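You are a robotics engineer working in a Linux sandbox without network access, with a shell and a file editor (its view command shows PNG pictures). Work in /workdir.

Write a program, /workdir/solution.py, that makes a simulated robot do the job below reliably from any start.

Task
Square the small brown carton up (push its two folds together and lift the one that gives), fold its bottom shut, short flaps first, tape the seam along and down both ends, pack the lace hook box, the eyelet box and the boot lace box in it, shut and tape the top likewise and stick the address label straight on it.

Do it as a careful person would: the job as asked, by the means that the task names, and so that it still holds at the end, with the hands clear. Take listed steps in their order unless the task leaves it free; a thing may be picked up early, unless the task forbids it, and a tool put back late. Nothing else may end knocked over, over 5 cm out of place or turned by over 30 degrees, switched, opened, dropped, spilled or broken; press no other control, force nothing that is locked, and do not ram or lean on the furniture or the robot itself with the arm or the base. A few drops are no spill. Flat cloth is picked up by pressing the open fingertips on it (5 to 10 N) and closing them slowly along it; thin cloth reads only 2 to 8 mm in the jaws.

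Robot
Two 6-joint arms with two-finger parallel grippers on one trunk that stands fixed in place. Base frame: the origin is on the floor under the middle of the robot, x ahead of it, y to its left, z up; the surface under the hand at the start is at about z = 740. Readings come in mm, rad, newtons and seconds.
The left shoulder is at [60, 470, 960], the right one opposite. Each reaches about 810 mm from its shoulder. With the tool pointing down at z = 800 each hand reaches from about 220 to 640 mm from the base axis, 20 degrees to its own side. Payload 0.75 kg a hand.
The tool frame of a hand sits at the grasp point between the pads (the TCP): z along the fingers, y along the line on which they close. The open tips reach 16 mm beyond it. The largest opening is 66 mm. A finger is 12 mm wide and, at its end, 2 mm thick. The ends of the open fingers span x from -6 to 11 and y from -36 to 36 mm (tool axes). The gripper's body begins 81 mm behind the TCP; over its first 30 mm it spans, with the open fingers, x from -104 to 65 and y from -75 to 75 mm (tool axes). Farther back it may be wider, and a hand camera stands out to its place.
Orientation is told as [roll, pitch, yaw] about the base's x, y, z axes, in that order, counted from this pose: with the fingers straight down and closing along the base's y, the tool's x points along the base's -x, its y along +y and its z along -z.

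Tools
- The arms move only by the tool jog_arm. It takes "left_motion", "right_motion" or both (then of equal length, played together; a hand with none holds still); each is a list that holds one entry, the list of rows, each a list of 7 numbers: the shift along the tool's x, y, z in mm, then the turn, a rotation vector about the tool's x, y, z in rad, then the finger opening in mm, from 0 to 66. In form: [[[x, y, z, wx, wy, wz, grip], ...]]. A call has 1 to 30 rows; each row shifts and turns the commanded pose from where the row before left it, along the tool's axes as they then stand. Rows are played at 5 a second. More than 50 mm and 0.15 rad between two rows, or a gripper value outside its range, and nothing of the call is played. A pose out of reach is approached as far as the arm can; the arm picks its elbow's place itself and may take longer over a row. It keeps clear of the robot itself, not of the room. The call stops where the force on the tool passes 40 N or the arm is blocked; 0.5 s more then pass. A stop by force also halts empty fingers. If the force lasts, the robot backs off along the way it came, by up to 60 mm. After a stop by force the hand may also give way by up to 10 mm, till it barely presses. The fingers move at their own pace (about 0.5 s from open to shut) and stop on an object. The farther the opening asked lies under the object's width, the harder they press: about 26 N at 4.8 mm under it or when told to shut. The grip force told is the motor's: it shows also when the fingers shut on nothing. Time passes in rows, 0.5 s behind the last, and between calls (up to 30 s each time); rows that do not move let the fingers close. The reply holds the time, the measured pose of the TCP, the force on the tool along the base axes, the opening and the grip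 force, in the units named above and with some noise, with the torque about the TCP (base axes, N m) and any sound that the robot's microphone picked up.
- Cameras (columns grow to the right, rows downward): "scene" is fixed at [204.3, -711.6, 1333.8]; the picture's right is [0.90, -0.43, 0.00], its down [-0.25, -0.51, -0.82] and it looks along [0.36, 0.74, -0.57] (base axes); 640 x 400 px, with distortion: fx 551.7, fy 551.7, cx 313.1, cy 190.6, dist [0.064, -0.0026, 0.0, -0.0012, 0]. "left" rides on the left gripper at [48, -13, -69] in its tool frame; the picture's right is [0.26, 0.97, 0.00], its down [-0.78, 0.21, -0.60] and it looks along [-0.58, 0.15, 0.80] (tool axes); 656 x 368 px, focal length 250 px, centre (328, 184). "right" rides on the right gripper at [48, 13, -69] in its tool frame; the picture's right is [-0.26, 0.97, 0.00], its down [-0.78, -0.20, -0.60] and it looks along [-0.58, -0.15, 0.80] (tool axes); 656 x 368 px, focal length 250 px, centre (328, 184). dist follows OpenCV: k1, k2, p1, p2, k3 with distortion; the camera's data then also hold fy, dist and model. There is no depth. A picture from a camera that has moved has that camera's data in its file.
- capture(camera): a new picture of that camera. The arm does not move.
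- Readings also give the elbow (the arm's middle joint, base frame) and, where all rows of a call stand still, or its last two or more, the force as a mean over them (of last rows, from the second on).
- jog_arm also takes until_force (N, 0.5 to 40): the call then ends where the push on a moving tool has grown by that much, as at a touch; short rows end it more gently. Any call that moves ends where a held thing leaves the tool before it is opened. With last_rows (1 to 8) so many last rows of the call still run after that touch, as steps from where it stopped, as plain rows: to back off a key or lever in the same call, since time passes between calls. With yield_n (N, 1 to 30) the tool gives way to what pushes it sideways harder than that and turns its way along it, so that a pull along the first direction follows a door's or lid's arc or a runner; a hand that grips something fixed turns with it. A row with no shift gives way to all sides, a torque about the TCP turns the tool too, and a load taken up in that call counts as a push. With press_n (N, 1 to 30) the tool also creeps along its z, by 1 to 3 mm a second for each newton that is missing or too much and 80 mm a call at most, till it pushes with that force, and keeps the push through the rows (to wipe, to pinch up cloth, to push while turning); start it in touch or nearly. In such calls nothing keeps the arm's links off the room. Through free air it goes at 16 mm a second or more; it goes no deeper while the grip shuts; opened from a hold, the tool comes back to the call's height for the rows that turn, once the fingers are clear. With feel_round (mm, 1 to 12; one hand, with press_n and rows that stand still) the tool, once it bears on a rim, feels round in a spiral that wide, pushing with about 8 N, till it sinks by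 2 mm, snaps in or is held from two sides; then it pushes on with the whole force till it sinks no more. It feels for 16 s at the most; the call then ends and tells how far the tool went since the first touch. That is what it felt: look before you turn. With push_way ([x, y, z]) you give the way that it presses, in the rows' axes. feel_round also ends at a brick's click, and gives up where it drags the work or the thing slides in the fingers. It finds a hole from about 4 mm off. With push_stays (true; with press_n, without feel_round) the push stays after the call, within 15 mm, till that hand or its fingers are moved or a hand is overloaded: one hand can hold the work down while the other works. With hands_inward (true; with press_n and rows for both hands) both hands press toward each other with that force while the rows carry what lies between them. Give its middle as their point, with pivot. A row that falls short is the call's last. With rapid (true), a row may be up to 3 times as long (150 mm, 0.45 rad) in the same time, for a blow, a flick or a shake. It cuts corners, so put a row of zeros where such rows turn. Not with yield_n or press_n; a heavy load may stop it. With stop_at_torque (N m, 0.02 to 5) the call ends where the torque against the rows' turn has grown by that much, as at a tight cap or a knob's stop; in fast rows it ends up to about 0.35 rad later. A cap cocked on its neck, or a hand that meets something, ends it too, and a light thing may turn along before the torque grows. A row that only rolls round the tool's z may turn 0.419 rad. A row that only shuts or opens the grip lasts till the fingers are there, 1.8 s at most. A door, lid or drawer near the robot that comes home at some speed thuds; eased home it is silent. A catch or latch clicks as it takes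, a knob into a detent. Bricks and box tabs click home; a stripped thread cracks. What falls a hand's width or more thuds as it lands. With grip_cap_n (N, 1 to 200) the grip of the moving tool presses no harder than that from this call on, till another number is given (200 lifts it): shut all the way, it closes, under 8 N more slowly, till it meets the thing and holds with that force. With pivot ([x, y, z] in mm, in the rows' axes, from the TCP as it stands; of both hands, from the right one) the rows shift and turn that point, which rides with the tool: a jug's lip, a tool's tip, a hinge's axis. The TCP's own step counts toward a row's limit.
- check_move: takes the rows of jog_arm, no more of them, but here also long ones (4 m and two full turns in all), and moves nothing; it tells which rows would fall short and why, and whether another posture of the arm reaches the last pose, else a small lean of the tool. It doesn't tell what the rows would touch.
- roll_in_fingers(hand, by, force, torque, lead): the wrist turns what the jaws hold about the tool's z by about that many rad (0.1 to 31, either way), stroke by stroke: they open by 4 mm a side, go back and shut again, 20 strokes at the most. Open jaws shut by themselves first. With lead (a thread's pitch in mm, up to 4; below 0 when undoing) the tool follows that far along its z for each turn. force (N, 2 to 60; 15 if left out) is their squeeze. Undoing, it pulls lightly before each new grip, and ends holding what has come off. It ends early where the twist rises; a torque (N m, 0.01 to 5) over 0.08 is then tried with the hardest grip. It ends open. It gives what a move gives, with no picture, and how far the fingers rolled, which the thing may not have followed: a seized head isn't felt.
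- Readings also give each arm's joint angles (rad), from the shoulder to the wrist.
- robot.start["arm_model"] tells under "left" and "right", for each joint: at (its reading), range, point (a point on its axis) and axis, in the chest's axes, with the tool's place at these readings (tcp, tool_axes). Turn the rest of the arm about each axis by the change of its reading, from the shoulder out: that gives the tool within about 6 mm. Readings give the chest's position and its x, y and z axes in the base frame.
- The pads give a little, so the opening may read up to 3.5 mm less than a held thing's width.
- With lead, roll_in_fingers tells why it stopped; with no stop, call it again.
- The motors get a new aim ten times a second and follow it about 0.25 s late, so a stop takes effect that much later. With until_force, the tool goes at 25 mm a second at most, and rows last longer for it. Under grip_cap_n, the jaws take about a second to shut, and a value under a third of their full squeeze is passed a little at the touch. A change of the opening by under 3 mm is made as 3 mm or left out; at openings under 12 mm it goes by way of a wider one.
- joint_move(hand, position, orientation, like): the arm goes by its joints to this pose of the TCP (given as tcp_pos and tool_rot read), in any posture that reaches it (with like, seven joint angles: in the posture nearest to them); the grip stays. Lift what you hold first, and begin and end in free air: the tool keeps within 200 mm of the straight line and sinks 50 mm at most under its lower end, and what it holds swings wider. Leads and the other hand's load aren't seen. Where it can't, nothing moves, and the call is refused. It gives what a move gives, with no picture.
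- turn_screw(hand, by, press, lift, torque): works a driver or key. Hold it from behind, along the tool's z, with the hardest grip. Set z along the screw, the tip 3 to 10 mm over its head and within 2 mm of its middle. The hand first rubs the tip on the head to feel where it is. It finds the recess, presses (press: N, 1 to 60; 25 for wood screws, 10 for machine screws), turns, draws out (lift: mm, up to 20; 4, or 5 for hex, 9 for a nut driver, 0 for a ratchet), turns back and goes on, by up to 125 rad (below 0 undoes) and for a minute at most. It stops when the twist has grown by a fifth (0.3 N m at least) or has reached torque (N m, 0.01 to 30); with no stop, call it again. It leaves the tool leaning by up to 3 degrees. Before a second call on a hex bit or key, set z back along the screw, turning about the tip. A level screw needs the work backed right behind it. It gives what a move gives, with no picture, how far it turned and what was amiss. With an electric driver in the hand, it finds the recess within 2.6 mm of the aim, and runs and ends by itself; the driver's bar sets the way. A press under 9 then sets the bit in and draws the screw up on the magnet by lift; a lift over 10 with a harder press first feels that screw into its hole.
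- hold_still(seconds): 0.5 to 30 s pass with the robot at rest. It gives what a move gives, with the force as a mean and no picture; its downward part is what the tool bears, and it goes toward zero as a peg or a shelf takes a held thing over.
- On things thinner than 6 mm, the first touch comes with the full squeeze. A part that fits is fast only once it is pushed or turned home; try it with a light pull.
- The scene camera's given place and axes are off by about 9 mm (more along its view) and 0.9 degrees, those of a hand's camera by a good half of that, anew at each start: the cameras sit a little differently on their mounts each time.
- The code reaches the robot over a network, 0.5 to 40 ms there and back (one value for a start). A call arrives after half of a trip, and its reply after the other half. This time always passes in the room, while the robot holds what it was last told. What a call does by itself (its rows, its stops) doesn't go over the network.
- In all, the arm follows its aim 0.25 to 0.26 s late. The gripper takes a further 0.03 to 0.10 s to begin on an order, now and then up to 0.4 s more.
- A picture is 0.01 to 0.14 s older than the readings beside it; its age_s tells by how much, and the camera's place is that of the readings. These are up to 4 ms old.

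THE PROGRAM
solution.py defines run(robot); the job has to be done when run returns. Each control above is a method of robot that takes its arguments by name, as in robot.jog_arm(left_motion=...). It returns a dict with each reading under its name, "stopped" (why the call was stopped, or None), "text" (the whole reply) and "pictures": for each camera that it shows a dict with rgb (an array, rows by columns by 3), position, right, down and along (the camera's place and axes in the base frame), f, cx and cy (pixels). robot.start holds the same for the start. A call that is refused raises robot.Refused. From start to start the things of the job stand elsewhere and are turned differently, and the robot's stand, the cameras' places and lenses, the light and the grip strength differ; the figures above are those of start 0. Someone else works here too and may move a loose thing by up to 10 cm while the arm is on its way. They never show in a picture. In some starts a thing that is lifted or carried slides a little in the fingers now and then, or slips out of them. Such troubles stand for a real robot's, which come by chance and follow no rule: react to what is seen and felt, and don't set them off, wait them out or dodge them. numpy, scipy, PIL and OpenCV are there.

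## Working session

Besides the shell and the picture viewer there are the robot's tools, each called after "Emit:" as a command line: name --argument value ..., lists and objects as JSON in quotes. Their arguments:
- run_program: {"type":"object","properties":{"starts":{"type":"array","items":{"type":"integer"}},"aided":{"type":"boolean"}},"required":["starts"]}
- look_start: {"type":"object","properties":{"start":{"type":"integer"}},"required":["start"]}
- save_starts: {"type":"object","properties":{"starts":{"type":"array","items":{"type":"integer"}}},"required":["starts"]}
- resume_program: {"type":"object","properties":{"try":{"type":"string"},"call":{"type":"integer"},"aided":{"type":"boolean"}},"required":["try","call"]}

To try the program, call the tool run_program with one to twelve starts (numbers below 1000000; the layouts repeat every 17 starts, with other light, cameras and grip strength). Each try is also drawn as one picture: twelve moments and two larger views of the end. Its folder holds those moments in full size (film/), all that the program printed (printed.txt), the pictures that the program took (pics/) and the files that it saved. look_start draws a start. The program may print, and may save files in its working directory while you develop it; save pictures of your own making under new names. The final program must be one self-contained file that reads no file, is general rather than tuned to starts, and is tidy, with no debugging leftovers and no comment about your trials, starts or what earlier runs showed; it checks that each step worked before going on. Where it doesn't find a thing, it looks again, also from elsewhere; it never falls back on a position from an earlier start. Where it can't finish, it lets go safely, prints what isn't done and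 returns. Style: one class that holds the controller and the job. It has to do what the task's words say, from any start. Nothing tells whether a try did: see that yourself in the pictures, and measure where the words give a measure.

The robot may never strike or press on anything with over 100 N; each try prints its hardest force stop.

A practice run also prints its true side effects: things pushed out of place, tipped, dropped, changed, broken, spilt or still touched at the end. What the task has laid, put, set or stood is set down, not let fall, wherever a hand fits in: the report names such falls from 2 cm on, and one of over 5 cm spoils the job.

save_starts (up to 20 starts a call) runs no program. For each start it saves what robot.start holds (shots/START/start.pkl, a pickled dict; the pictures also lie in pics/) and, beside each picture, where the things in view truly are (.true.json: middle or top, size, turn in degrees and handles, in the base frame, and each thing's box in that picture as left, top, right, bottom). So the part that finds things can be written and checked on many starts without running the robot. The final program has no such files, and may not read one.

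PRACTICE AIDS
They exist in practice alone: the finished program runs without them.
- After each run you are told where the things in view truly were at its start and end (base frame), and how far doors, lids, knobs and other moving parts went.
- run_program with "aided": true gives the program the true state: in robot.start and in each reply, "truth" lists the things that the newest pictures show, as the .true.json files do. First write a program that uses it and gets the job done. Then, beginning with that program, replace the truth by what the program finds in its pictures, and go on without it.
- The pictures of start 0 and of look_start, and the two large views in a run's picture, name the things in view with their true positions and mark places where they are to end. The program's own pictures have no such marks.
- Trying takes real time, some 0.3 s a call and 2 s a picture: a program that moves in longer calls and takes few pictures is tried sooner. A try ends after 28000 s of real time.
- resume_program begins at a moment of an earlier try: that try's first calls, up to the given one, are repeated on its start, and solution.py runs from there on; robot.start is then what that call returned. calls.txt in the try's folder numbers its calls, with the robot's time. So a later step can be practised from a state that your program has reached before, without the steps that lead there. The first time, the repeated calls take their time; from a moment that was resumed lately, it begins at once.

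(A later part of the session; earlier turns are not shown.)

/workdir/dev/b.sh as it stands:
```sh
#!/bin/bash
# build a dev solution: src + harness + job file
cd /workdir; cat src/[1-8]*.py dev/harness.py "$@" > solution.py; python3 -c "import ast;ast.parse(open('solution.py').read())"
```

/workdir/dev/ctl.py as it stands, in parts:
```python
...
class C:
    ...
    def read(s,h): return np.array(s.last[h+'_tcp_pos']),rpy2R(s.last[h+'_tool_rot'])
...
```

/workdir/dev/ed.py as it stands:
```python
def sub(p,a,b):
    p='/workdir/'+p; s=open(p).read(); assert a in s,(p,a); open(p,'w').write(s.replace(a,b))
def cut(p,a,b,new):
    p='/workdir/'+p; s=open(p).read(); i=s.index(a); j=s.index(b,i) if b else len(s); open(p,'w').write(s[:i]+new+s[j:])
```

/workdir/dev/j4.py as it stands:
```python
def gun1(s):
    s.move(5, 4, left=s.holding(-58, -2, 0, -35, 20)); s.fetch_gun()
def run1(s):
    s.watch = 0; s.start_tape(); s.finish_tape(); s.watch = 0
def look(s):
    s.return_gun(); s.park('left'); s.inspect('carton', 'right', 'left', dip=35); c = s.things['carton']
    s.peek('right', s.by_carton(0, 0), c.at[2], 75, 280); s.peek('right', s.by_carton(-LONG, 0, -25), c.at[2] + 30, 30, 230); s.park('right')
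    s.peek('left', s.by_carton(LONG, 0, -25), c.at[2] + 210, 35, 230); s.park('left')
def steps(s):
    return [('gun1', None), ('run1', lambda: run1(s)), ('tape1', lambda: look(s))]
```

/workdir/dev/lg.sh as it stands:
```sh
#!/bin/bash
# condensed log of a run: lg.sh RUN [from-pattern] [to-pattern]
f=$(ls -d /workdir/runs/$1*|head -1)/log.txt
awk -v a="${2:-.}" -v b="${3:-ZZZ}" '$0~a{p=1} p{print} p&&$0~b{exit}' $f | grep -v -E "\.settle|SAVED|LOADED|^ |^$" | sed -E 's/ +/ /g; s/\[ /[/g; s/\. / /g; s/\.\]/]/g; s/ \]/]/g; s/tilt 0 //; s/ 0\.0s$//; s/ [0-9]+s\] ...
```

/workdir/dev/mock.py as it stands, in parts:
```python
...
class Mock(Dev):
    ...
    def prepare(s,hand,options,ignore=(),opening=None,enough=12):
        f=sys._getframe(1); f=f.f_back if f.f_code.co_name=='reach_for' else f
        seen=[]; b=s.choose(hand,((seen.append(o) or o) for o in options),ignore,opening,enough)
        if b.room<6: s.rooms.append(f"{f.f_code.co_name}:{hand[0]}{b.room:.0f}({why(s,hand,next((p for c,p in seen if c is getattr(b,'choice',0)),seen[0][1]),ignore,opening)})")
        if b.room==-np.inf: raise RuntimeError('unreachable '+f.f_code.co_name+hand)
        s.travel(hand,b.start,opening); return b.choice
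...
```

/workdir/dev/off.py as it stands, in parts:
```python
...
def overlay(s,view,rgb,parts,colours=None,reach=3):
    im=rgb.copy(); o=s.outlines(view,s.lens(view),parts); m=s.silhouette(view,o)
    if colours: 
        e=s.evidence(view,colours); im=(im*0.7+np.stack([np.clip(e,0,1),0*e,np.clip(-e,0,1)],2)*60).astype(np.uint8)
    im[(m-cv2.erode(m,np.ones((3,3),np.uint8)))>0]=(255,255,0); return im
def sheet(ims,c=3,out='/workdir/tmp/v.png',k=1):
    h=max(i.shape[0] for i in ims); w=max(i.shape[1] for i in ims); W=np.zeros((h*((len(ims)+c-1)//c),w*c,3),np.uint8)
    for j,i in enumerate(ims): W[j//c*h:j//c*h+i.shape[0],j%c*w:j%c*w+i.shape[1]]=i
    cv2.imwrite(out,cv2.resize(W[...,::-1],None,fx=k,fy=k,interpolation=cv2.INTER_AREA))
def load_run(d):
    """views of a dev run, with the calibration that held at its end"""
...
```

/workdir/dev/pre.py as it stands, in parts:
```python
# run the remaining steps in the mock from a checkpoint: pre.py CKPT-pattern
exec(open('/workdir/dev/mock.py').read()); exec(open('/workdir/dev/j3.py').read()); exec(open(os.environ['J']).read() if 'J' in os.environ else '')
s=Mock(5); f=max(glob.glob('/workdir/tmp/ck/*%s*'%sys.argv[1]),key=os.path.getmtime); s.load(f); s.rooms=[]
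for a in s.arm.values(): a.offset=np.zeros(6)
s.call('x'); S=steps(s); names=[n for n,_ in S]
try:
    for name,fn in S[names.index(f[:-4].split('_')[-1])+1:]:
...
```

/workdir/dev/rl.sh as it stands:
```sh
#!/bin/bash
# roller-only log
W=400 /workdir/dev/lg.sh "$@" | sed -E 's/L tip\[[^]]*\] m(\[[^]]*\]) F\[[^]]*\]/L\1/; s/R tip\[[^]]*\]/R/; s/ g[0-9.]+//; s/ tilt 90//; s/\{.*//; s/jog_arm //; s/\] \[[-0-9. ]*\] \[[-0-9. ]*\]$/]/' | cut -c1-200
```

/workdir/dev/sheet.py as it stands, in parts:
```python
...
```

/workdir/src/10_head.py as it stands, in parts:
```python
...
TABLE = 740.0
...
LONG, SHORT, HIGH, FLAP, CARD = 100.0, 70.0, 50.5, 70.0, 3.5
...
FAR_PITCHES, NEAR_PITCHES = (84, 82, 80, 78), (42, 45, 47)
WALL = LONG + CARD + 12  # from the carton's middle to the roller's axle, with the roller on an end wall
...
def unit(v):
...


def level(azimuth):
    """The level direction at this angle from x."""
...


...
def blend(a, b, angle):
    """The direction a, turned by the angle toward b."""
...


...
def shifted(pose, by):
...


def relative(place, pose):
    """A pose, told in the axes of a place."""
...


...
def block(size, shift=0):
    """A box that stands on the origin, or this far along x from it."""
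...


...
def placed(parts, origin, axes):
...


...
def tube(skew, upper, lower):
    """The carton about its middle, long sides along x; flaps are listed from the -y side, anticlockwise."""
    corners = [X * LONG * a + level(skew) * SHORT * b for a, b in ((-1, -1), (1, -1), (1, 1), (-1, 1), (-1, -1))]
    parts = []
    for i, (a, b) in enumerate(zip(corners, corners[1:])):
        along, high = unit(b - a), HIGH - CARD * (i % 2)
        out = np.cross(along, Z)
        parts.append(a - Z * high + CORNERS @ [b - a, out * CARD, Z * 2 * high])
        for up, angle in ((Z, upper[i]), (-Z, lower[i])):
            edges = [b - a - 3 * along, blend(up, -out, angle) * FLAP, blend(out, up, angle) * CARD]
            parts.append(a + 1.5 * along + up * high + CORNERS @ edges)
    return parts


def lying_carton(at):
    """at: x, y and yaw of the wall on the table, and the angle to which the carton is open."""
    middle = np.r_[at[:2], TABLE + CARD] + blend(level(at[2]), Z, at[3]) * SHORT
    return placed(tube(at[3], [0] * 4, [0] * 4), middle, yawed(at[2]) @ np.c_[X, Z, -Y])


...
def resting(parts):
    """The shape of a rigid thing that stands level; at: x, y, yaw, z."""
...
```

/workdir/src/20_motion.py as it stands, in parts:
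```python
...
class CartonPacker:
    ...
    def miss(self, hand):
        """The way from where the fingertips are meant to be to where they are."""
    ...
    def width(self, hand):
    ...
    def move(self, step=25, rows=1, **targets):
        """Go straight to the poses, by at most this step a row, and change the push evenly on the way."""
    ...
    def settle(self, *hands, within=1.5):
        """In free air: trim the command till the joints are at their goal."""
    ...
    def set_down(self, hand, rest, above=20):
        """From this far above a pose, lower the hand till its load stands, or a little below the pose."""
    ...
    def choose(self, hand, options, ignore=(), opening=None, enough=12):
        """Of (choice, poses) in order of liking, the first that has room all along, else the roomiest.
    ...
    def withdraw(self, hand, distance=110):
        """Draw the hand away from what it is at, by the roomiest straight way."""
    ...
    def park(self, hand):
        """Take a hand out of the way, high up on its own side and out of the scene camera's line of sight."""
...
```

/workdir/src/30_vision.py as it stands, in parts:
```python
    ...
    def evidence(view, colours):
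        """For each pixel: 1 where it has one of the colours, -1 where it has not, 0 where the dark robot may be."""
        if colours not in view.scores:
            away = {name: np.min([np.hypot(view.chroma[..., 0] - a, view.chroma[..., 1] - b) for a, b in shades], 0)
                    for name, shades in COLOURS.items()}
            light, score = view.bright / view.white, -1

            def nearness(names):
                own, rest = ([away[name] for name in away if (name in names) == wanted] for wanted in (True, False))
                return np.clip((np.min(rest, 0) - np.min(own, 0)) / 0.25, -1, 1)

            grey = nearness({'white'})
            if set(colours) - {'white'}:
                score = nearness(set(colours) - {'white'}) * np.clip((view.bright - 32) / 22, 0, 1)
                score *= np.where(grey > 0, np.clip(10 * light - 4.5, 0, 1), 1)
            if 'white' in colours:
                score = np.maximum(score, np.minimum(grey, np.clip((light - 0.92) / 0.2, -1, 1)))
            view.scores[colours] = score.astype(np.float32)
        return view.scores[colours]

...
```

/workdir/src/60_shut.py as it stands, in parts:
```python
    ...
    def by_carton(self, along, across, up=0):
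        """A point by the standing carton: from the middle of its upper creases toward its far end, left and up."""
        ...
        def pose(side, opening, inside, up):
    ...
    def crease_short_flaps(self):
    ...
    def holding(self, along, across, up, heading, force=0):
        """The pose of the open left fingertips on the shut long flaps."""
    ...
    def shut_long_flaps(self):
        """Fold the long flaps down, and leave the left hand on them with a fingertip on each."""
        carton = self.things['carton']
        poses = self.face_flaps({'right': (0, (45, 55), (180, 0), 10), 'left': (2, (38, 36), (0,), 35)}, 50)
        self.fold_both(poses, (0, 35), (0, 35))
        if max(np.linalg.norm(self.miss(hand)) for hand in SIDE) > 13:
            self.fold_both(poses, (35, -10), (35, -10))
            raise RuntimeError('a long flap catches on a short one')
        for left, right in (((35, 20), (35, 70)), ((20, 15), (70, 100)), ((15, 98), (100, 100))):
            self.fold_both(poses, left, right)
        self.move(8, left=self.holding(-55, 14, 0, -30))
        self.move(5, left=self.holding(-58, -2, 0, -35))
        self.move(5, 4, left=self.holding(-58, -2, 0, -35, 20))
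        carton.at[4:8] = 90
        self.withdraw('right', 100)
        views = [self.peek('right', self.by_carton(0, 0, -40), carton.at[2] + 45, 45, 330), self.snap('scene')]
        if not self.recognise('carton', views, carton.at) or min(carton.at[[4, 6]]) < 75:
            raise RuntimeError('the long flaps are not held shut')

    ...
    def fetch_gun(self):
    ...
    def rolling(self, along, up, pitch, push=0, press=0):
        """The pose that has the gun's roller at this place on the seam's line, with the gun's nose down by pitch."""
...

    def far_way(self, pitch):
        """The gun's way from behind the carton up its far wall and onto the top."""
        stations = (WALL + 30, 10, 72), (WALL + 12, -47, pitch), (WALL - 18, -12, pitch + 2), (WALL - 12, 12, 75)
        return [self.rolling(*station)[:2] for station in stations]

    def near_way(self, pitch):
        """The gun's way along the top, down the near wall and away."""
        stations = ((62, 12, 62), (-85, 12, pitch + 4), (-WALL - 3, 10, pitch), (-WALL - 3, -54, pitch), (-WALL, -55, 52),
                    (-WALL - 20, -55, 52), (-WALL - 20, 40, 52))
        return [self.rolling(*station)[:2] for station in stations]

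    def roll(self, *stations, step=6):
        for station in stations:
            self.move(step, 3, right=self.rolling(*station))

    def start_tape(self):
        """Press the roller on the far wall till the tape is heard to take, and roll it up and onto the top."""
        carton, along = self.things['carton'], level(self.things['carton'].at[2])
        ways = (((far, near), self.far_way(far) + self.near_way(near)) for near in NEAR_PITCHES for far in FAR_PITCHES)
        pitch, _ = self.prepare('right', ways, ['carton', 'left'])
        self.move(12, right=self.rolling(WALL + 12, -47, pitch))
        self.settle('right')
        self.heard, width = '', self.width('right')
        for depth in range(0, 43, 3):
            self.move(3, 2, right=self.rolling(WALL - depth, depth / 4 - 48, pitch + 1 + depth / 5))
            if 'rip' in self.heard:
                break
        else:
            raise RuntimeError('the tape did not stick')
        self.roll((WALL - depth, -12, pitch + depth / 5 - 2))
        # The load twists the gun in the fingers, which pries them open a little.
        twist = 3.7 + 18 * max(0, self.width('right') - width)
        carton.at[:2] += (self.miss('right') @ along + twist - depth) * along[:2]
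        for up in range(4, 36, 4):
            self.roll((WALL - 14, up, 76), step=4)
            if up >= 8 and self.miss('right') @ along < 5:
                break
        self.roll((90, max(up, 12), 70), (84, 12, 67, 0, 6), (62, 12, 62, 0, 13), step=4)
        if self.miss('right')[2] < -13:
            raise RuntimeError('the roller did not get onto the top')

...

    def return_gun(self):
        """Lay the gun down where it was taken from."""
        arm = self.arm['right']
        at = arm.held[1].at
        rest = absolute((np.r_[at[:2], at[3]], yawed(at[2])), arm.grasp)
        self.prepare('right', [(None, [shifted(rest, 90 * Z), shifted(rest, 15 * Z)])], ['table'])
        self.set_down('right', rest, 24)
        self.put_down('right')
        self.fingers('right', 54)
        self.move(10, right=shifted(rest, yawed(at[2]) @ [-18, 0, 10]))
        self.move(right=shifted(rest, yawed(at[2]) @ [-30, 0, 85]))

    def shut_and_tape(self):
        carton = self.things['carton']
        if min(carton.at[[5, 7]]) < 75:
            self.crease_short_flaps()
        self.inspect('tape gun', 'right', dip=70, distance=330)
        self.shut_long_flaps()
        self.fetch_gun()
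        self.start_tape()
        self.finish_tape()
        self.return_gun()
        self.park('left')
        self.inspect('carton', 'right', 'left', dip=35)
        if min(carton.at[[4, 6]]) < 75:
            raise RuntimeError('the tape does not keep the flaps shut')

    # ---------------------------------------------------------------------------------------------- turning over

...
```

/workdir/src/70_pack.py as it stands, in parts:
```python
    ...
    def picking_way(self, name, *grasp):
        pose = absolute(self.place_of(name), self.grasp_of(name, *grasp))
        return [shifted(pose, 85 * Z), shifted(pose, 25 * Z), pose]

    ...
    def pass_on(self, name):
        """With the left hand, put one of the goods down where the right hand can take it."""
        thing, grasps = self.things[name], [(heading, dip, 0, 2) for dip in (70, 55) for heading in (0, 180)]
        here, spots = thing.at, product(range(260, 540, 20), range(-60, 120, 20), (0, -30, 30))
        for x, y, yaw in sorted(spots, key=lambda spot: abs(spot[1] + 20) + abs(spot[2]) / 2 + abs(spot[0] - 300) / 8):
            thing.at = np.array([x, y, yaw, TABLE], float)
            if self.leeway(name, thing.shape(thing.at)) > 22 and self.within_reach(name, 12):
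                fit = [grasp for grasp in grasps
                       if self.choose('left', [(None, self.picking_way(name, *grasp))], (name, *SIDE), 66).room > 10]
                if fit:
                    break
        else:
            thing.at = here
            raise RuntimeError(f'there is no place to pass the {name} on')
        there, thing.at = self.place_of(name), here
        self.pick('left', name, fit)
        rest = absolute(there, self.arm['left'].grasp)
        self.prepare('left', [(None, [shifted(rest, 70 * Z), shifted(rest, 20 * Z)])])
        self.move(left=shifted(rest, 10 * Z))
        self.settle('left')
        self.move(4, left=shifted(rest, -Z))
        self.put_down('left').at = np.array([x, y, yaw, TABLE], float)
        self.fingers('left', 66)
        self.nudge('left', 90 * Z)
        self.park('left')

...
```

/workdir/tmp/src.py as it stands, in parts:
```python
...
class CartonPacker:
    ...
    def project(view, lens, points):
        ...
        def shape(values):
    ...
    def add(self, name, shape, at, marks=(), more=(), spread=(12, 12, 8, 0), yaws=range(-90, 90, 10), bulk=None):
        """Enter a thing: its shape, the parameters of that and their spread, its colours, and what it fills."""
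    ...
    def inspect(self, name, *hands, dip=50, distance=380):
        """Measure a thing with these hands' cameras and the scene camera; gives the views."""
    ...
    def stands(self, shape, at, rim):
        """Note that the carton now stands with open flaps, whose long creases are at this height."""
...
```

```bash
cd /workdir
python3 - <<'EOF'
exec(open('/workdir/dev/ed.py').read())
p='src/60_shut.py'
cut(p,"    def far_way(self, pitch):","    def roll(self,",'''    def far_way(self, pitch):
        """The gun's way from behind the carton up its far wall and onto the top."""
        stations = (WALL + 30, 10, 72), (WALL + 12, -47, pitch), (WALL - 18, -8, pitch + 2), (WALL + 3, 19, 74)
        return [self.rolling(*station)[:2] for station in stations]

    def near_way(self, pitch):
        """The gun's way along the top, down the near wall and away."""
        stations = ((84, 12, 68), (-88, 12, pitch + 4), (-WALL - 5, 16, pitch), (-WALL - 3, -56, pitch), (-WALL, -55, 52),
                    (-WALL - 20, -55, 52), (-WALL - 20, 40, 52))
        return [self.rolling(*station)[:2] for station in stations]

''')
cut(p,"        self.roll((WALL - depth, -12, pitch + depth / 5 - 2))","    def return_gun(self):",'''        depth += 4
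        self.roll((WALL - depth, -8, pitch + depth / 5 - 2))
        # The load twists the gun in the fingers, which pries them open a little.
        twist = 3.7 + 18 * max(0, self.width('right') - width)
        carton.at[:2] += (self.miss('right') @ along + twist - depth) * along[:2]
        self.roll((WALL + 3, -8, 78), (WALL + 3, 20, 74), (82, 20, 68), (82, 12, 68, 0, 13), step=8)
        if self.miss('right')[2] < -13:
            raise RuntimeError('the roller did not get onto the top')

    def finish_tape(self):
        """With the left hand moved aside, roll the tape along the seam and down the near wall, and cut it there."""
        for station in ((-64, 0, 14, -35), (-68, 68, 19, -35), (-40, 70, 25, 0), (0, 55, 20, 0)):
            self.move(12, left=self.holding(*station))
        self.move(6, left=self.holding(0, 55, 0, 0, 18))
        ways = ((pitch, self.near_way(pitch)) for pitch in NEAR_PITCHES)
        pitch = self.choose('right', ways, ['carton', 'left'], enough=6).choice
        self.roll((-20, 12, 55, 0, 13), (-88, 12, pitch + 4, 0, 13), step=8)
        self.roll((-92, 16, pitch + 2), (-WALL - 5, 14, pitch), (-WALL - 5, -20, pitch))
        self.roll((-WALL, -24, pitch, 9), (-WALL, -56, pitch, 9))
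        self.heard = ''
        for tipped in (51, 58, 66):
            if 'snap' not in self.heard:
                self.roll((-WALL, -56, tipped, 8), step=5)
        cut = 'snap' in self.heard
        self.roll((-WALL - 20, -55, 52), (-WALL - 20, 40, 52), step=12)
        self.move(6, left=self.holding(0, 55, 12, 0))
        self.withdraw('left')
        if not cut:
            raise RuntimeError('the tape was not cut')

''')
EOF
sed -i 's/s.watch = 0; s.start_tape(); s.finish_tape()/s.start_tape(); s.watch = 1; s.finish_tape()/' dev/j4.py; dev/b.sh dev/j3.py dev/j4.py; J=/workdir/dev/j4.py python3 dev/pre.py gun1 2>&1 | tail -3
```

```text
run1 | tape1 | 
```

Emit:
resume_program --try "079_start5" --call 302 --aided true

```text
start 5: the program ran to its end; ended at 749 s after 77 calls; force stops 0; side effects: none; picture: runs/084_start5/film.png
truly, at the start (base frame, mm): small brown carton middle [405.0, -157.0, 742.0], turned -93.0 degrees; lace hook box middle [316.0, 203.0, 766.0], turned -86.0 degrees; small brown carton inside top [361.0, -155.0, 813.0], turned -93.0 degrees; eyelet box middle [321.0, 117.0, 765.0], turned -86.0 degrees; boot lace box middle [327.0, 33.0, 764.0], turned -86.0 degrees; address label middle [461.0, 171.0, 815.0], turned -101.0 degrees; small brown carton back wall middle [398.0, -297.0, 751.0], turned to 178.0 degrees (shut 90.0, open 0.0); small brown carton left wall middle [407.0, -127.0, 748.0], turned to 2.0 degrees (shut 90.0, open 0.0); small brown carton left bottom flap middle [325.0, -122.0, 748.0], turned to 0.0 degrees (shut 90.0, open 0.0); small brown carton front bottom flap middle [319.0, -152.0, 742.0], turned to 0.0 degrees (shut 90.0, open 0.0); small brown carton back bottom flap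 middle [312.0, -292.0, 751.0], turned to 0.0 degrees (shut 90.0, open 0.0); small brown carton right wall middle [396.0, -327.0, 744.0], turned to 2.0 degrees (shut 90.0, open 0.0); small brown carton right bottom flap middle [314.0, -322.0, 744.0], turned to -0.0 degrees (shut 90.0, open 0.0); small brown carton left top flap middle [489.0, -131.0, 748.0], turned to 0.0 degrees (shut 90.0, open 0.0); small brown carton front top flap middle [492.0, -162.0, 742.0], turned to 0.0 degrees (shut 90.0, open 0.0); small brown carton back top flap middle [484.0, -301.0, 751.0], turned to 0.0 degrees (shut 90.0, open 0.0)
truly, at the end (base frame, mm): small brown carton middle [334.0, -124.0, 861.0], turned -147.0 degrees; lace hook box middle [316.0, 203.0, 766.0], turned -86.0 degrees; small brown carton inside top [373.0, -184.0, 906.0], turned -147.0 degrees; eyelet box middle [321.0, 117.0, 765.0], turned -86.0 degrees; boot lace box middle [327.0, 33.0, 764.0], turned -86.0 degrees; address label middle [461.0, 171.0, 815.0], turned -101.0 degrees; small brown carton back bottom flap middle [388.0, -217.0, 912.0], turned to 90.3 degrees (shut 90.0, open 0.0); small brown carton right bottom flap middle [316.0, -223.0, 907.0], turned to 92.1 degrees (shut 90.0, open 0.0); small brown carton back wall middle [408.0, -247.0, 861.0], turned to 92.5 degrees (shut 90.0, open 0.0); small brown carton right wall middle [285.0, -241.0, 861.0], turned to 87.5 degrees (shut 90.0, open 0.0); edge fence middle [493.0, 552.0, 769.0], turned -180.0 degrees; red tape gun middle [476.0, -555.0, 769.0], turned -13.0 degrees; small brown carton front bottom flap middle [353.0, -154.0, 912.0], turned to 90.4 degrees (shut 90.0, open 0.0); small brown carton left bottom flap middle [425.0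, -148.0, 907.0], turned to 92.4 degrees (shut 90.0, open 0.0); striker plate middle [493.0, 614.0, 765.0], turned -180.0 degrees; small brown carton back top flap middle [407.0, -247.0, 775.0], turned to 1.0 degrees (shut 90.0, open 0.0)
truly, parts that move: small brown carton back wall turns from 90 (shut) to 0 (open) degrees: 178 at the start, 92.5 to 178 on the way, 92.5 at the end; small brown carton left wall turns from 90 (shut) to 0 (open) degrees: 2 at the start, 2 to 87.5 on the way, 87.5 at the end; small brown carton left bottom flap turns from 90 (shut) to 0 (open) degrees: 0 at the start, 0 to 92.4 on the way, 92.4 at the end; small brown carton front bottom flap turns from 90 (shut) to 0 (open) degrees: 0 at the start, 0 to 90.4 on the way, 90.4 at the end; small brown carton back bottom flap turns from 90 (shut) to 0 (open) degrees: 0 at the start, 0 to 90.4 on the way, 90.3 at the end; small brown carton right wall turns from 90 (shut) to 0 (open) degrees: 2 at the start, 2 to 87.5 on the way, 87.5 at the end; small brown carton right bottom flap turns from 90 (shut) to 0 (open) degrees: -0 at the start, -0 to 92.1 on the way, 92.1 at the end; small brown carton left top flap turns from 90 (shut) to 0 (open) degrees: 0 at the start, 0 to 0 on the way, -0 at the end
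```

```bash
cd /workdir && dev/rl.sh 084 309 345 | sed -E 's/ axle\[[^]]*\]//; s/ F\[[^]]*\]//; s/\.[a-z_]*:[0-9]*//' | cut -c1-150; ls runs/084_start5/pics/*.png | tail -12 | tr '\n' ' '
```

```text
[309]  L[0.2 3.2 2.2] R m[7.2 3.8 1.3] w21.8 ROLLER[114.8 -0.1 -43.2] turned[-1.4 0.4 0.8] TRUE [369.5 -184.8 861] -147.0 W 87.5 
[310] !! [heard: rip]
[310]  L[0.1 3.2 2.2] R m[7.1 3 1.2] w21.9 ROLLER[116.5 0.9 -43.5] turned[-0.3 0.4 2.2] TRUE [369.5 -184.8 862] -147.0 W 87.5 
[311] !! [heard: rip]
[311]  L[0.3 3.2 2.8] R m[5.4 5 0.1] w22.0 ROLLER[116.1 5.8 -9.5] turned[1.5 0.6 2.8] TRUE [368.5 -185.8 863] -147.0 W 87.5 
[312]  L[0.4 3.6 2.2] R m[-0.2 0.9 -1.7] w21.7 ROLLER[120.5 4.1 -9.7] turned[1.1 0.6 1.1] TRUE [369.5 -184.8 861] -147.0 W 87.5 
[313]  L[0.2 3.5 2.2] R m[1.2 -0 -2.3] w21.7 ROLLER[120.5 3 18.5] turned[0.1 0.8 1] 
[314]  L[0.2 3.4 2.2] R m[1 1.4 -1.5] w21.7 ROLLER[84.3 4 19.5] turned[0.9 0.6 0.8] 
[315] !! [heard: rip]
[315]  L[0.3 3.2 2] R m[-2.4 -1.9 -2.1] w21.7 ROLLER[78.9 3.9 10.4] turned[0.2 0.5 0.7] TRUE [370.5 -185.8 861] -147.0 W 87.5 
[317]  L[-1.4 -1 3.1] R m[-2.3 -2.5 -2] w21.7 ROLLER[77.6 3.4 10.4] turned[1 0.5 0.3] 
[319]  L[-1.6 -1 -0.3] R m[-2.2 -2.1 -2] w21.7 ROLLER[77.6 3.4 10.4] turned[1 0.5 0.3] 
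[321]  L[-2 0.6 2.1] R m[-2.3 -2.2 -2] w21.7 ROLLER[77.6 3.4 10.4] turned[1 0.5 0.3] 
[323]  L[-1.6 -1.7 1.9] R m[-2.3 -2.2 -2] w21.7 ROLLER[78.7 3.5 10.4] turned[1.4 0.4 0.7] 
[325]  L[-1.4 -0.7 2.3] R m[-2.3 -2.4 -2.1] w21.7 ROLLER[78.7 3.5 10.4] turned[1.4 0.4 0.7] 
[326] !! [heard: rip, rip, rip]
[327]  L[-1.5 -0.8 2.2] R m[-2.6 -3.6 -6] w21.9 ROLLER[-19.4 -0.9 10.5] turned[0.1 0.1 2.2] 
[328] !! [heard: rip, rip]
[329]  L[-1.5 -0.6 2.2] R m[-4.7 -4.5 -9.3] w22.0 ROLLER[-87.5 -1 10.5] turned[-0.6 0.3 3.1] 
[330]  L[-1.5 -0.6 2.2] R m[0 1.3 -0.2] w21.7 ROLLER[-92.8 1.4 18.3] turned[-0.2 0.1 0.3] 
[331]  L[-1.5 -0.6 2.2] R m[0.5 2.8 2.5] w21.7 ROLLER[-119.8 1.6 19.7] turned[-0 0 0.5] 
[332]  L[-1.5 -0.6 2.2] R m[3.9 3.8 4.6] w21.7 ROLLER[-116.1 0.6 -13] turned[-0.1 0.1 0.3] 
[333] !! [heard: rip]
[334]  L[-1.5 -0.5 2.3] R m[7.4 5.1 9.1] w22.2 ROLLER[-115.3 2.2 -19.3] turned[-0 0.9 -2.5] 
[335] !! [heard: rip]
[336]  L[-1.5 -0.5 2.3] R m[8.8 6.8 13.4] w22.3 ROLLER[-115.9 1.6 -49.9] turned[-0.7 0.7 -3.7] 
[337] !! [heard: snap]
[338]  L[-1.5 -0.4 2.2] R m[10.6 6.3 9.9] w22.5 ROLLER[-121.2 -0.7 -54.6] turned[-0.8 0.3 -5.3] 
[339]  L[-1.5 -0.4 2.3] R m[4 1.9 4] w22.6 ROLLER[-148.8 -1 -58.3] turned[0.2 0.2 -5] 
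[340]  L[-1.5 -0.4 2.3] R m[3 -0.2 -1] w22.5 ROLLER[-149.6 -0.6 31.9] turned[-0.5 0.8 -4.4] 
[341]  L[-0.1 1.1 -0.9] ROLLER[-150.5 -0.6 32.7] turned[-0.8 0.9 -4.8] 
[343] ===== tape1
[347]  R m[0.4 -4.1 0.7] w22.4 ROLLER[-51.1 -504.5 -122.9] turned[0.6 0.8 -4.9] 
[351]  R m[0.4 -4.3 1.6] w22.4 ROLLER[-51.7 -505.4 -130.9] turned[0.6 0.9 -5] 
[352]  R m[-0.5 -4.6 1.3] w22.4 ROLLER[-52.5 -504.8 -132.8] turned[-0.9 0.6 -4.9] 
[353]  R m[-0.7 -4.5 1.3] w22.4 ROLLER[-52.5 -504.8 -136.8] turned[-0.8 0.6 -4.9] 
[354]  R m[-1.1 -4.2 1.9] w22.4 ROLLER[-52.5 -504.8 -139.8] turned[-0.8 0.6 -5] 
[355]  R m[-1.5 -3.6 2] w22.4 ROLLER[-52.8 -503.4 -143.8] turned[-0.8 0.6 -5] 
[356]  R m[-0.4 -4.5 5.6] w22.4 ROLLER[-50.1 -504.1 -143.2] turned[-0.9 0.4 -4.4] 
[357]  R m[-0.5 -4.4 2.1] w22.3 ROLLER[-50.9 -503.5 -145.8] turned[0.9 0.4 -4.4] 
[358]  R m[-0.3 -1.7 2] 
[359]  R m[-0.5 0.1 -0.4] 
[360]  R m[-1.6 0.8 -2.9] 
[370] measure carton [10, 11, 12] from [363.7 -182.5 33.8 86.6 107.2 111.3 104 90] to [367.1 -183.1 33.3 87.2 115.9 112.2 89.5 86.9] sup 0.82 sh 0.98 
[379] END real 228
runs/084_start5/pics/376_scene.png runs/084_start5/pics/378_scene.png runs/084_start5/pics/380_scene.png runs/084_start5/pics/385_scene.png runs/084_start5/pics/387_scene.png runs/084_start5/pics/389_scene.png runs/084_start5/pics/417_right.png runs/084_start5/pics/420_left.png runs/084_start5/pics/422_scene.png runs/084_start5/pics/424_right.png runs/084_start5/pics/426_right.png runs/084_start5/pics/429_left.png 
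```

```bash
cd /workdir/runs/084_start5/pics && python3 /workdir/dev/sheet.py 424_right.png 426_right.png 429_left.png 422_scene.png -c 2 -s 0.8; ls /workdir/tmp/v.png
```

```text
/workdir/tmp/v.png
```

View /workdir/tmp/v.png

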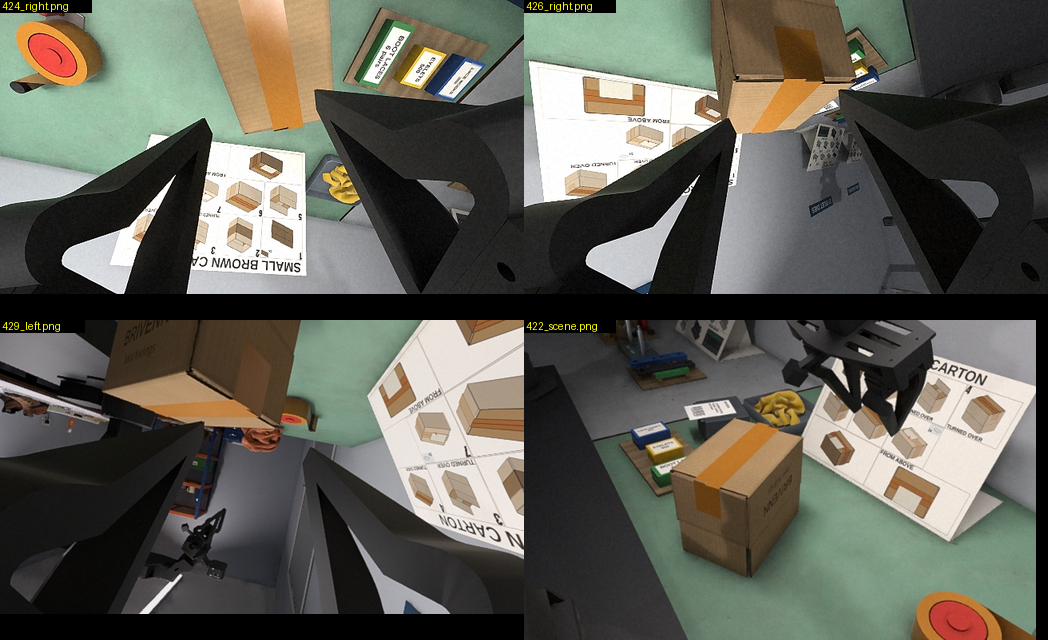

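```bash
cd /workdir && cat dev/off.py; cat dev/t6.py; cat dev/pre.py; wc -l dev/mock.py 2>/dev/null
```

```text
import pickle,glob,time,sys,numpy as np,cv2
np.set_printoptions(precision=1,suppress=True,linewidth=220)
src=''.join(open(f).read() for f in sorted(glob.glob('/workdir/src/[1-8]*.py')))
exec(compile(src,'SRC','exec'),globals())
class Replay:
    class Refused(Exception): pass
    def __init__(s,start): s.start=start
    def capture(s,camera): return s.next
def replay(s,reply):
    s.robot.next=reply; return s.snap(next(iter(reply['pictures'])))
def overlay(s,view,rgb,parts,colours=None,reach=3):
    im=rgb.copy(); o=s.outlines(view,s.lens(view),parts); m=s.silhouette(view,o)
    if colours: 
        e=s.evidence(view,colours); im=(im*0.7+np.stack([np.clip(e,0,1),0*e,np.clip(-e,0,1)],2)*60).astype(np.uint8)
    im[(m-cv2.erode(m,np.ones((3,3),np.uint8)))>0]=(255,255,0); return im
def sheet(ims,c=3,out='/workdir/tmp/v.png',k=1):
    h=max(i.shape[0] for i in ims); w=max(i.shape[1] for i in ims); W=np.zeros((h*((len(ims)+c-1)//c),w*c,3),np.uint8)
    for j,i in enumerate(ims): W[j//c*h:j//c*h+i.shape[0],j%c*w:j%c*w+i.shape[1]]=i
    cv2.imwrite(out,cv2.resize(W[...,::-1],None,fx=k,fy=k,interpolation=cv2.INTER_AREA))
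def load_run(d):
    """views of a dev run, with the calibration that held at its end"""
    S=pickle.load(open(d+'/shots.pkl','rb')); F=sorted(glob.glob(d+'/pics/*.png'),key=lambda f:int(f.split('/')[-1].split('_')[0]))[-len(S):]
    s=CartonPacker(Replay(S[0]['reply'])); s.nominal=S[-1]['nominal']; s.mount=S[-1]['mount']; V=[]
    for h in SIDE: s.arm[h].offset=S[-1]['off'][h]
    for x,f in zip(S,F):
        assert x['cam'] in f.split('/')[-1],(x['cam'],f)
        rgb=cv2.imread(f)[...,::-1].copy(); s.reply=x['reply']; v=replay(s,{'pictures':{x['cam']:{**x['pic'],'rgb':rgb}}}); v.rgb=rgb; v.T=x['T']; v.shot=x; V.append(v)
    return s,V
def classes(v):
    pal={'mat':(60,140,90),'card':(190,140,80),'white':(230,230,230),'red':(255,0,0),'amber':(255,150,0),'yellow':(255,255,0),'green':(0,255,0),'blue':(0,0,255),'cloth':(255,0,255)}
    k=np.argmin([np.min([np.linalg.norm(v.chroma-np.float32(c),axis=2) for c in cs],0) for cs in COLOURS.values()],0)
    return (np.array([pal.get(n,(0,255,255)) for n in COLOURS])[k]*np.clip((v.bright-32)/22,0,1)[...,None]).astype(np.uint8)
exec(open('/workdir/dev/mock.py').read())
for i in map(int,sys.argv[1:]) if sys.argv[1:] else range(17):
    s=Mock(i); t=time.time(); c=s.things['carton']; a0=c.at.copy()
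    try:
        s.square_up(); s.rooms.append(f'drag{(c.at-a0)[:2].round()}')
        s.stand_up(); s.start_short_flaps(); s.crease_short_flaps(); s.shift_carton(BOTTOM_SPOT); s.rooms.append(f"B{(s.things['carton'].at[:2]-BOTTOM_SPOT[:2]).round()}"); s.shut_and_tape(); s.turn_over(); s.shift_carton(TOP_SPOT)
        for n in GOODS: s.pack(n)
        s.shut_and_tape(); s.stick_label(); r='ok'
    except Exception as e:
        r=str(e)+' @'+'>'.join(f.name for f in traceback.extract_tb(e.__traceback__)[1:4]) if isinstance(e,RuntimeError) else traceback.format_exc()[-700:]
    print(i,r,*s.rooms,f"{s.reply['time']:.0f}s cpu{time.time()-t:.0f}",flush=True)
# run the remaining steps in the mock from a checkpoint: pre.py CKPT-pattern
exec(open('/workdir/dev/mock.py').read()); exec(open('/workdir/dev/j3.py').read()); exec(open(os.environ['J']).read() if 'J' in os.environ else '')
s=Mock(5); f=max(glob.glob('/workdir/tmp/ck/*%s*'%sys.argv[1]),key=os.path.getmtime); s.load(f); s.rooms=[]
for a in s.arm.values(): a.offset=np.zeros(6)
s.call('x'); S=steps(s); names=[n for n,_ in S]
try:
    for name,fn in S[names.index(f[:-4].split('_')[-1])+1:]:
        fn(); print(name,*s.rooms,end=' | '); s.rooms=[]
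        if name in sys.argv[2:]: break
except Exception as e: print(name,*s.rooms,traceback.format_exc()[-600:])
46 dev/mock.py
```

```bash
cd /workdir && cat dev/mock.py; cat > dev/t7.py <<'EOF'
exec(open('/workdir/dev/off.py').read())
for run in sys.argv[1:]:
    s,V=load_run('/workdir/runs/'+run); V=V[-6:]; s.stands(upturned_carton,V[-1].shot['things']['carton'],911); c=s.things['carton']
    st=[(-LONG-CARD,-u,-level(c.at[2])) for u in (45,28,10)]+[(a,CARD,Z) for a in (-90,-45,0,45,90)]+[(LONG+CARD,-u,level(c.at[2])) for u in (3,15,28,45)]
    for v in V:
        out=[]
        for along,up,n in st:
            lens=s.lens(v); P=np.array([s.by_carton(along,a,up) for a in (-52,-44,-8,8,44,52)]); px=s.project(v,lens,P).T[::-1]
            b=map_coordinates(v.bright,px,order=1); y=map_coordinates(cv2.blur(v.chroma[...,0]-v.chroma[...,1],(3,3)),px,order=1)
            out.append('     ' if unit(lens[0]-P[2])@n<.25 else '  .  ' if b.min()<30 else '%5.2f'%(y[2:4].min()-np.median(y[[0,1,4,5]])))
        print(run[:3],v.camera[0],' '.join(out))
EOF
python3 dev/t7.py 082_start5 084_start5
```

```text
# kinematic stand-in for the robot: follows rows exactly, pictures are not real
import pickle,sys,os,numpy as np,glob
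os.makedirs('/workdir/tmp/mock',exist_ok=True); os.chdir('/workdir/tmp/mock')
src=''.join(open(f).read() for f in sorted(glob.glob('/workdir/src/[1-8]*.py'))+['/workdir/dev/harness.py']); open('/workdir/tmp/src.py','w').write(src)
exec(compile(src,'/workdir/tmp/src.py','exec'),globals())
sys.path.insert(0,'/workdir/dev'); from lay import L
GUN={0:(494,-461,18),1:(461,-486,11),2:(503,-582,-22),3:(447,-604,14),4:(402,-541,23),5:(472,-548,-10),6:(474,-525,-26),7:(470,-480,0),8:(476,-513,5),9:(497,-546,-19),10:(470,-530,0),11:(470,-500,0),12:(498,-529,0),13:(453,-481,3),14:(441,-512,3),15:(470,-547,-18),16:(452,-581,-11)}
FEED={5:(486,167,-101),7:(540,200,-90),16:(540,200,-90)}
class Robot:
    class Refused(Exception): pass
    def __init__(r,i): r.start=pickle.load(open(f'/workdir/shots/{i}/start.pkl','rb')); r.t=0
class Mock(Dev):
    def __init__(s,i):
        super().__init__(Robot(i)); T=L[i]; s.out=open(f'log{i}.txt','w',buffering=1); s.nominal['scene']=(s.robot.start['pictures']['scene']['position'],None); s.rooms=[]
        c=T['small brown carton']; s.add('carton',lying_carton,(*c['centre'][:2],c['yaw'],2),('card',))
        for n,(col,size) in GOODS.items(): s.add(n,resting([block(size)]),(*T[n]['centre'][:2],wrap(T[n]['yaw']+90,180),749),(col,))
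        b=T['goods board']['centre'][:2] if 'goods board' in T else T['eyelet box']['centre'][:2]
        s.add('board',resting([block(BOARD)]),(*b,s.things['eyelet box'].at[2],TABLE),('card',))
        f=(*T['label feeder']['centre'][:2],T['label feeder']['yaw']) if 'label feeder' in T else FEED[i]; y=f[2]+90
        s.add('label',resting([block(LABEL)]),(*(np.r_[f[:2],0]-25*level(y))[:2],y,815),('white',),bulk=resting([block(LABEL), block(FEEDER, 25) - Z * FEEDER[2]]))
        s.add('tape gun',resting(GUN_BODY[:2]),(*GUN[i],769),('red',),bulk=resting(GUN_BODY))
        for h in SIDE: s.park(h)
    def call(s,control,**k):
        s.n+=1; r=dict(s.reply); r['time']+=0.5+0.2*max([len(v[0]) for a,v in k.items() if a.endswith('motion')]+[0])+k.get('seconds',0)
        for h,a in s.arm.items():
            p,R=forward(h,a.goal); r[h+'_tcp_pos']=p; r[h+'_tool_rot']=Rotation.from_matrix(R@DOWN).as_euler('xyz'); r[h+'_joint angles']=np.insert(a.goal,2,0); r[h+'_width']=a.grip
        s.heard='rip snap'; r['right_grasp_force']=5; s.reply=r; return r
    def snap(s,c): return None
    def measure(s,views,thing,guess): return np.array(guess,float),1
    def align(s,v,c,sh,guess,*a): return np.array(guess,float),1
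    def share(s,*a): return 1
    def fingers(s,h,o):
        super().fingers(h,o); f=sys._getframe(1)
        return o or {'carry_by_flap':3,'fetch_gun':21,'pick':GOODS.get(f.f_locals.get('name'),(0,(0,0)))[1][1]}.get(f.f_code.co_name,0)
    def prepare(s,hand,options,ignore=(),opening=None,enough=12):
        f=sys._getframe(1); f=f.f_back if f.f_code.co_name=='reach_for' else f
        seen=[]; b=s.choose(hand,((seen.append(o) or o) for o in options),ignore,opening,enough)
        if b.room<6: s.rooms.append(f"{f.f_code.co_name}:{hand[0]}{b.room:.0f}({why(s,hand,next((p for c,p in seen if c is getattr(b,'choice',0)),seen[0][1]),ignore,opening)})")
        if b.room==-np.inf: raise RuntimeError('unreachable '+f.f_code.co_name+hand)
        s.travel(hand,b.start,opening); return b.choice
    def play(s,**poses):
        try: super().play(**poses)
        except RuntimeError:
            for h,w in poses.items():
                P=inverse(h,w,np.sign(s.arm[h].goal[4])); s.log(h,np.degrees(s.arm[h].goal),'\n',np.degrees(P).round()[::max(1,len(P)//6)],np.degrees(P[-1]),w[-1][0],np.linalg.norm(w[-1][0]-200*w[-1][1][:,2]-shoulder(h)))
            raise
082 r  0.00  0.00  0.88  0.74  0.64  0.60  0.54 -0.32                        
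082 l                    0.80  0.81  0.77  0.69 -0.00                        
082 s -0.00 -0.02  0.95  0.86  0.86  0.85  0.85  0.01                        
082 r                     .    0.09  0.53  0.73 -0.01                        
082 r -0.02  0.01  0.93  0.78  0.75  0.70  0.65                              
082 l                                            0.15 -0.02 -0.01  0.06  0.07
084 r  0.76  0.80  0.85  0.76  0.65  0.61  0.58  0.21                        
084 l                    0.82  0.82  0.79  0.69  0.62                        
084 s  0.93  0.92  0.96  0.87  0.85  0.85  0.84  0.88                        
084 r                     .    0.09  0.53  0.70  0.82                        
084 r  0.93  1.00  1.00  0.78  0.75  0.70  0.63                              
084 l                                            0.53  0.21  0.10  0.05  0.07
```

```bash
cd /workdir && grep -h "measure eyelet" runs/075_start5/log.txt | cut -c1-170 | tail -9
```

```text
[455 886s]   measure eyelet box [23] from [319.6 117.6   3.1 749. ] to [316.7 119.5   3.6 749. ] sup 1.00 sh 0.84 TRUE [321.0, 117.0, 765.0] -86.0 tilt 0
[473 914s]   measure eyelet box [24] from [460.   0.   0. 740.] to [444.3  -1.7  -0.5 740. ] sup 0.64 sh 0.77 TRUE [466.0, -6.0, 756.0] -90.0 tilt 0
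[475 915s]   measure eyelet box [25] from [444.3  -1.7  -0.5 740. ] to [459.1  -2.1  -0.3 740. ] sup 0.82 sh 0.63 TRUE [466.0, -6.0, 756.0] -90.0 tilt 0
[477 916s]   measure eyelet box [26] from [459.1  -2.1  -0.3 740. ] to [441.9  -2.1   0.1 740. ] sup 0.64 sh 0.76 TRUE [466.0, -6.0, 756.0] -90.0 tilt 0
[479 917s]   measure eyelet box [27] from [441.9  -2.1   0.1 740. ] to [459.1  -2.2  -0.4 740. ] sup 0.82 sh 0.63 TRUE [466.0, -6.0, 756.0] -90.0 tilt 0
```

```bash
cd /workdir && cat > dev/t8.py <<'EOF'
exec(open('/workdir/dev/off.py').read())
s,V=load_run('/workdir/runs/075_start5'); t=s.add('e',resting([block((70,50,32))]),(460,0,0,740),('yellow','white'))
v=V[25]; ims=[overlay(s,v,v.rgb,t.shape(np.array([462,-2.5,0,740.]))), overlay(s,v,v.rgb,t.shape(np.array([444,-2,0,740.])),t.colours)]
sheet(ims,2)
EOF
python3 dev/t8.py
```

```text
(no output)
```

View /workdir/tmp/v.png

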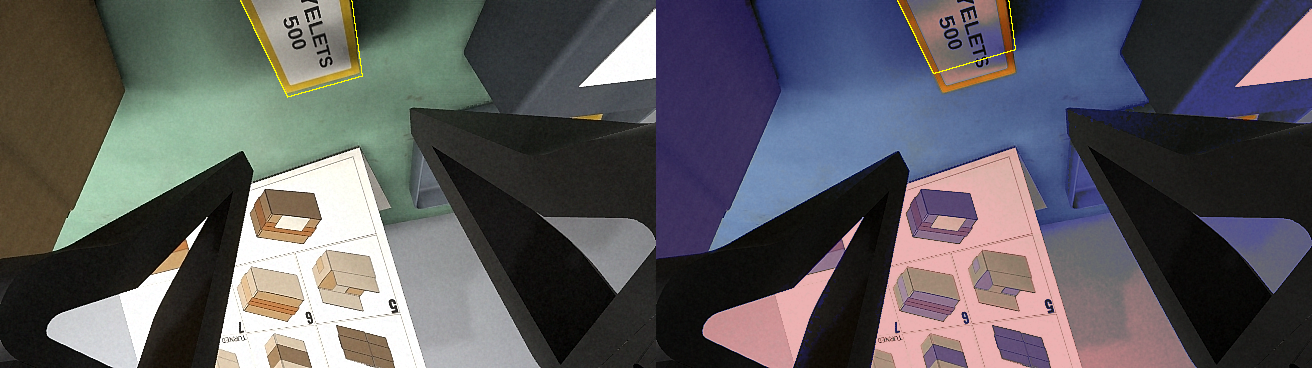

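```bash
cd /workdir && python3 - <<'EOF'
exec(open('/workdir/dev/ed.py').read())
sub('src/30_vision.py',"np.clip((light - 0.92) / 0.2, -1, 1)))","np.clip((light - 0.92) / 0.2, -(len(colours) == 1), 1)))")
sub('src/10_head.py',"""    middle = np.r_[at[:2], TABLE + CARD] + blend(level(at[2]), Z, at[3]) * SHORT
    return placed(tube(at[3], [0] * 4, [0] * 4)""","""    angle = np.clip(at[3], 0, 135)
    middle = np.r_[at[:2], TABLE + CARD] + blend(level(at[2]), Z, angle) * SHORT
    return placed(tube(angle, [0] * 4, [0] * 4)""")
sub('src/10_head.py',"""        for up, angle in ((Z, upper[i]), (-Z, lower[i])):""","""        for up, angle in ((Z, min(upper[i], 90)), (-Z, lower[i])):""")
p='src/70_pack.py'
sub(p,"return [shifted(pose, 85 * Z), shifted(pose, 25 * Z), pose]","return [shifted(pose, 15 * Z - 80 * pose[1][:, 2]), shifted(pose, 25 * Z), pose]")
sub(p,"""        self.move(left=shifted(rest, 10 * Z))
        self.settle('left')
        self.move(4, left=shifted(rest, -Z))
""","""        self.set_down('left', rest)
""")
p='src/60_shut.py'
sub(p,"""        self.move(5, 4, left=self.holding(-58, -2, 0, -35, 20))
        carton.at[4:8] = 90
""","""        self.move(5, 4, left=self.holding(-58, -2, 0, -35, 20))
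        carton.at[4:8] = 90
""")
sub(p,"""        self.heard = ''
        for tipped""","""        whole, self.heard = 'snap' not in self.heard, ''
        for tipped""")
sub(p,"""        if not cut:
            raise RuntimeError('the tape was not cut')
""","""        if not (whole and cut):
            raise RuntimeError('the tape was not cut' if whole else 'the tape tore on the way')
""")
cut(p,"    def shut_and_tape(self):","    # ---------------------------------------------------------------------------------------------- turning over",'''    def taped(self, views):
        """Whether tape shows along the seam and down the end walls, wherever one of the views faces them."""
        yaw = self.things['carton'].at[2]
        stations = [(along, CARD, Z) for along in range(-90, 91, 45)]
        stations += [(end * (LONG + CARD), -down, end * level(yaw)) for end in (1, -1) for down in (10, 28)]
        for along, up, normal in stations:
            points, contrasts = np.array([self.by_carton(along, across, up) for across in (-8, 8, -52, -44, 44, 52)]), []
            for view in views:
                lens = self.lens(view)
                pixels = self.project(view, lens, points).T[::-1]
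                if unit(lens[0] - points[0]) @ normal > 0.4 and map_coordinates(view.bright, pixels, order=1).min() > 35:
                    amber = map_coordinates(cv2.blur(view.chroma[..., 0] - view.chroma[..., 1], (3, 3)), pixels, order=1)
                    contrasts.append(amber[:2].min() - np.median(amber[2:]))
            if max(contrasts, default=1) < 0.15:
                return False
        return True

    def shut_and_tape(self):
        """Shut the flaps on top, as far as they are still open, and tape them."""
        carton = self.things['carton']
        if min(carton.at[[4, 6]]) < 75 and min(carton.at[[5, 7]]) < 75:
            self.crease_short_flaps()
        self.inspect('tape gun', 'right', dip=70, distance=330)
        if min(carton.at[[4, 6]]) < 75:
            self.shut_long_flaps()
        else:
            self.prepare('left', [(None, [self.holding(-58, -2, up, -35) for up in (60, 0)])], ['carton'], 50)
            self.move(8, left=self.holding(-58, -2, 5, -35))
            self.move(5, 4, left=self.holding(-58, -2, 0, -35, 20))
        self.fetch_gun()
        self.start_tape()
        self.finish_tape()
        self.return_gun()
        self.park('left')
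        views = self.inspect('carton', 'right', 'left', dip=35)
        if min(carton.at[[4, 6]]) < 75 or not self.taped(views):
            raise RuntimeError('the tape does not cover the seam and both ends')

''')
EOF
sed -i 's/    def share(s,\*a): return 1/    def share(s,*a): return 1\n    def taped(s,v): return True/; s/s.heard=.rip snap.;/s.heard="rip"+" snap"*(sys._getframe(4).f_code.co_name=="roll" and "tipped" in sys._getframe(5).f_locals if control=="jog_arm" and len(traceback.extract_stack())>6 else 0);/' dev/mock.py; python3 dev/t8.py; (python3 dev/t6.py 0 1 2 3 4 5 6 7 8 > tmp/m1.txt &  python3 dev/t6.py 9 10 11 12 13 14 15 16 > tmp/m2.txt; wait); cat tmp/m1.txt tmp/m2.txt | cut -c1-330
```

```text
0 the tape was not cut @shut_and_tape>finish_tape drag[-45. -27.] B[0. 0.] 433s cpu3
1 the tape was not cut @shut_and_tape>finish_tape drag[-12.   3.] B[0. 0.] 421s cpu3
2 the tape was not cut @shut_and_tape>finish_tape drag[ -7. -18.] B[0. 0.] 424s cpu7
3 unreachable slide_flatleft @square_up>slide_flat>reach_for slide_flat:l-inf(far@0/10) 8s cpu0
4 the tape was not cut @shut_and_tape>finish_tape drag[-11.   1.] B[0. 0.] 465s cpu5
5 the tape was not cut @shut_and_tape>finish_tape drag[-0. -1.] B[0. 0.] 391s cpu4
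6 the tape was not cut @shut_and_tape>finish_tape drag[-6. 27.] B[0. 0.] 434s cpu3
7 the tape was not cut @shut_and_tape>finish_tape drag[-10. -30.] B[0. 0.] 455s cpu3
8 the tape was not cut @shut_and_tape>finish_tape drag[ 0. -1.] B[0. 0.] 424s cpu4
9 unreachable slide_flatleft @square_up>slide_flat>reach_for slide_flat:l-inf(far@0/10) 9s cpu0
10 the tape was not cut @shut_and_tape>finish_tape drag[ 20. -17.] B[0. 0.] 422s cpu3
11 the tape was not cut @shut_and_tape>finish_tape drag[ 0. -1.] B[0. 0.] 425s cpu4
12 unreachable slide_flatleft @square_up>slide_flat>reach_for slide_flat:l-inf(far@0/9) 7s cpu0
13 the tape was not cut @shut_and_tape>finish_tape drag[-10. -33.] B[0. 0.] 427s cpu4
14 the tape was not cut @shut_and_tape>finish_tape drag[-0. -1.] B[0. 0.] 413s cpu2
15 unreachable slide_flatleft @square_up>slide_flat>reach_for slide_flat:l-inf(far@0/10) 8s cpu0
16 unreachable slide_flatleft @square_up>slide_flat>reach_for slide_flat:l-inf(far@0/11) 8s cpu2
```

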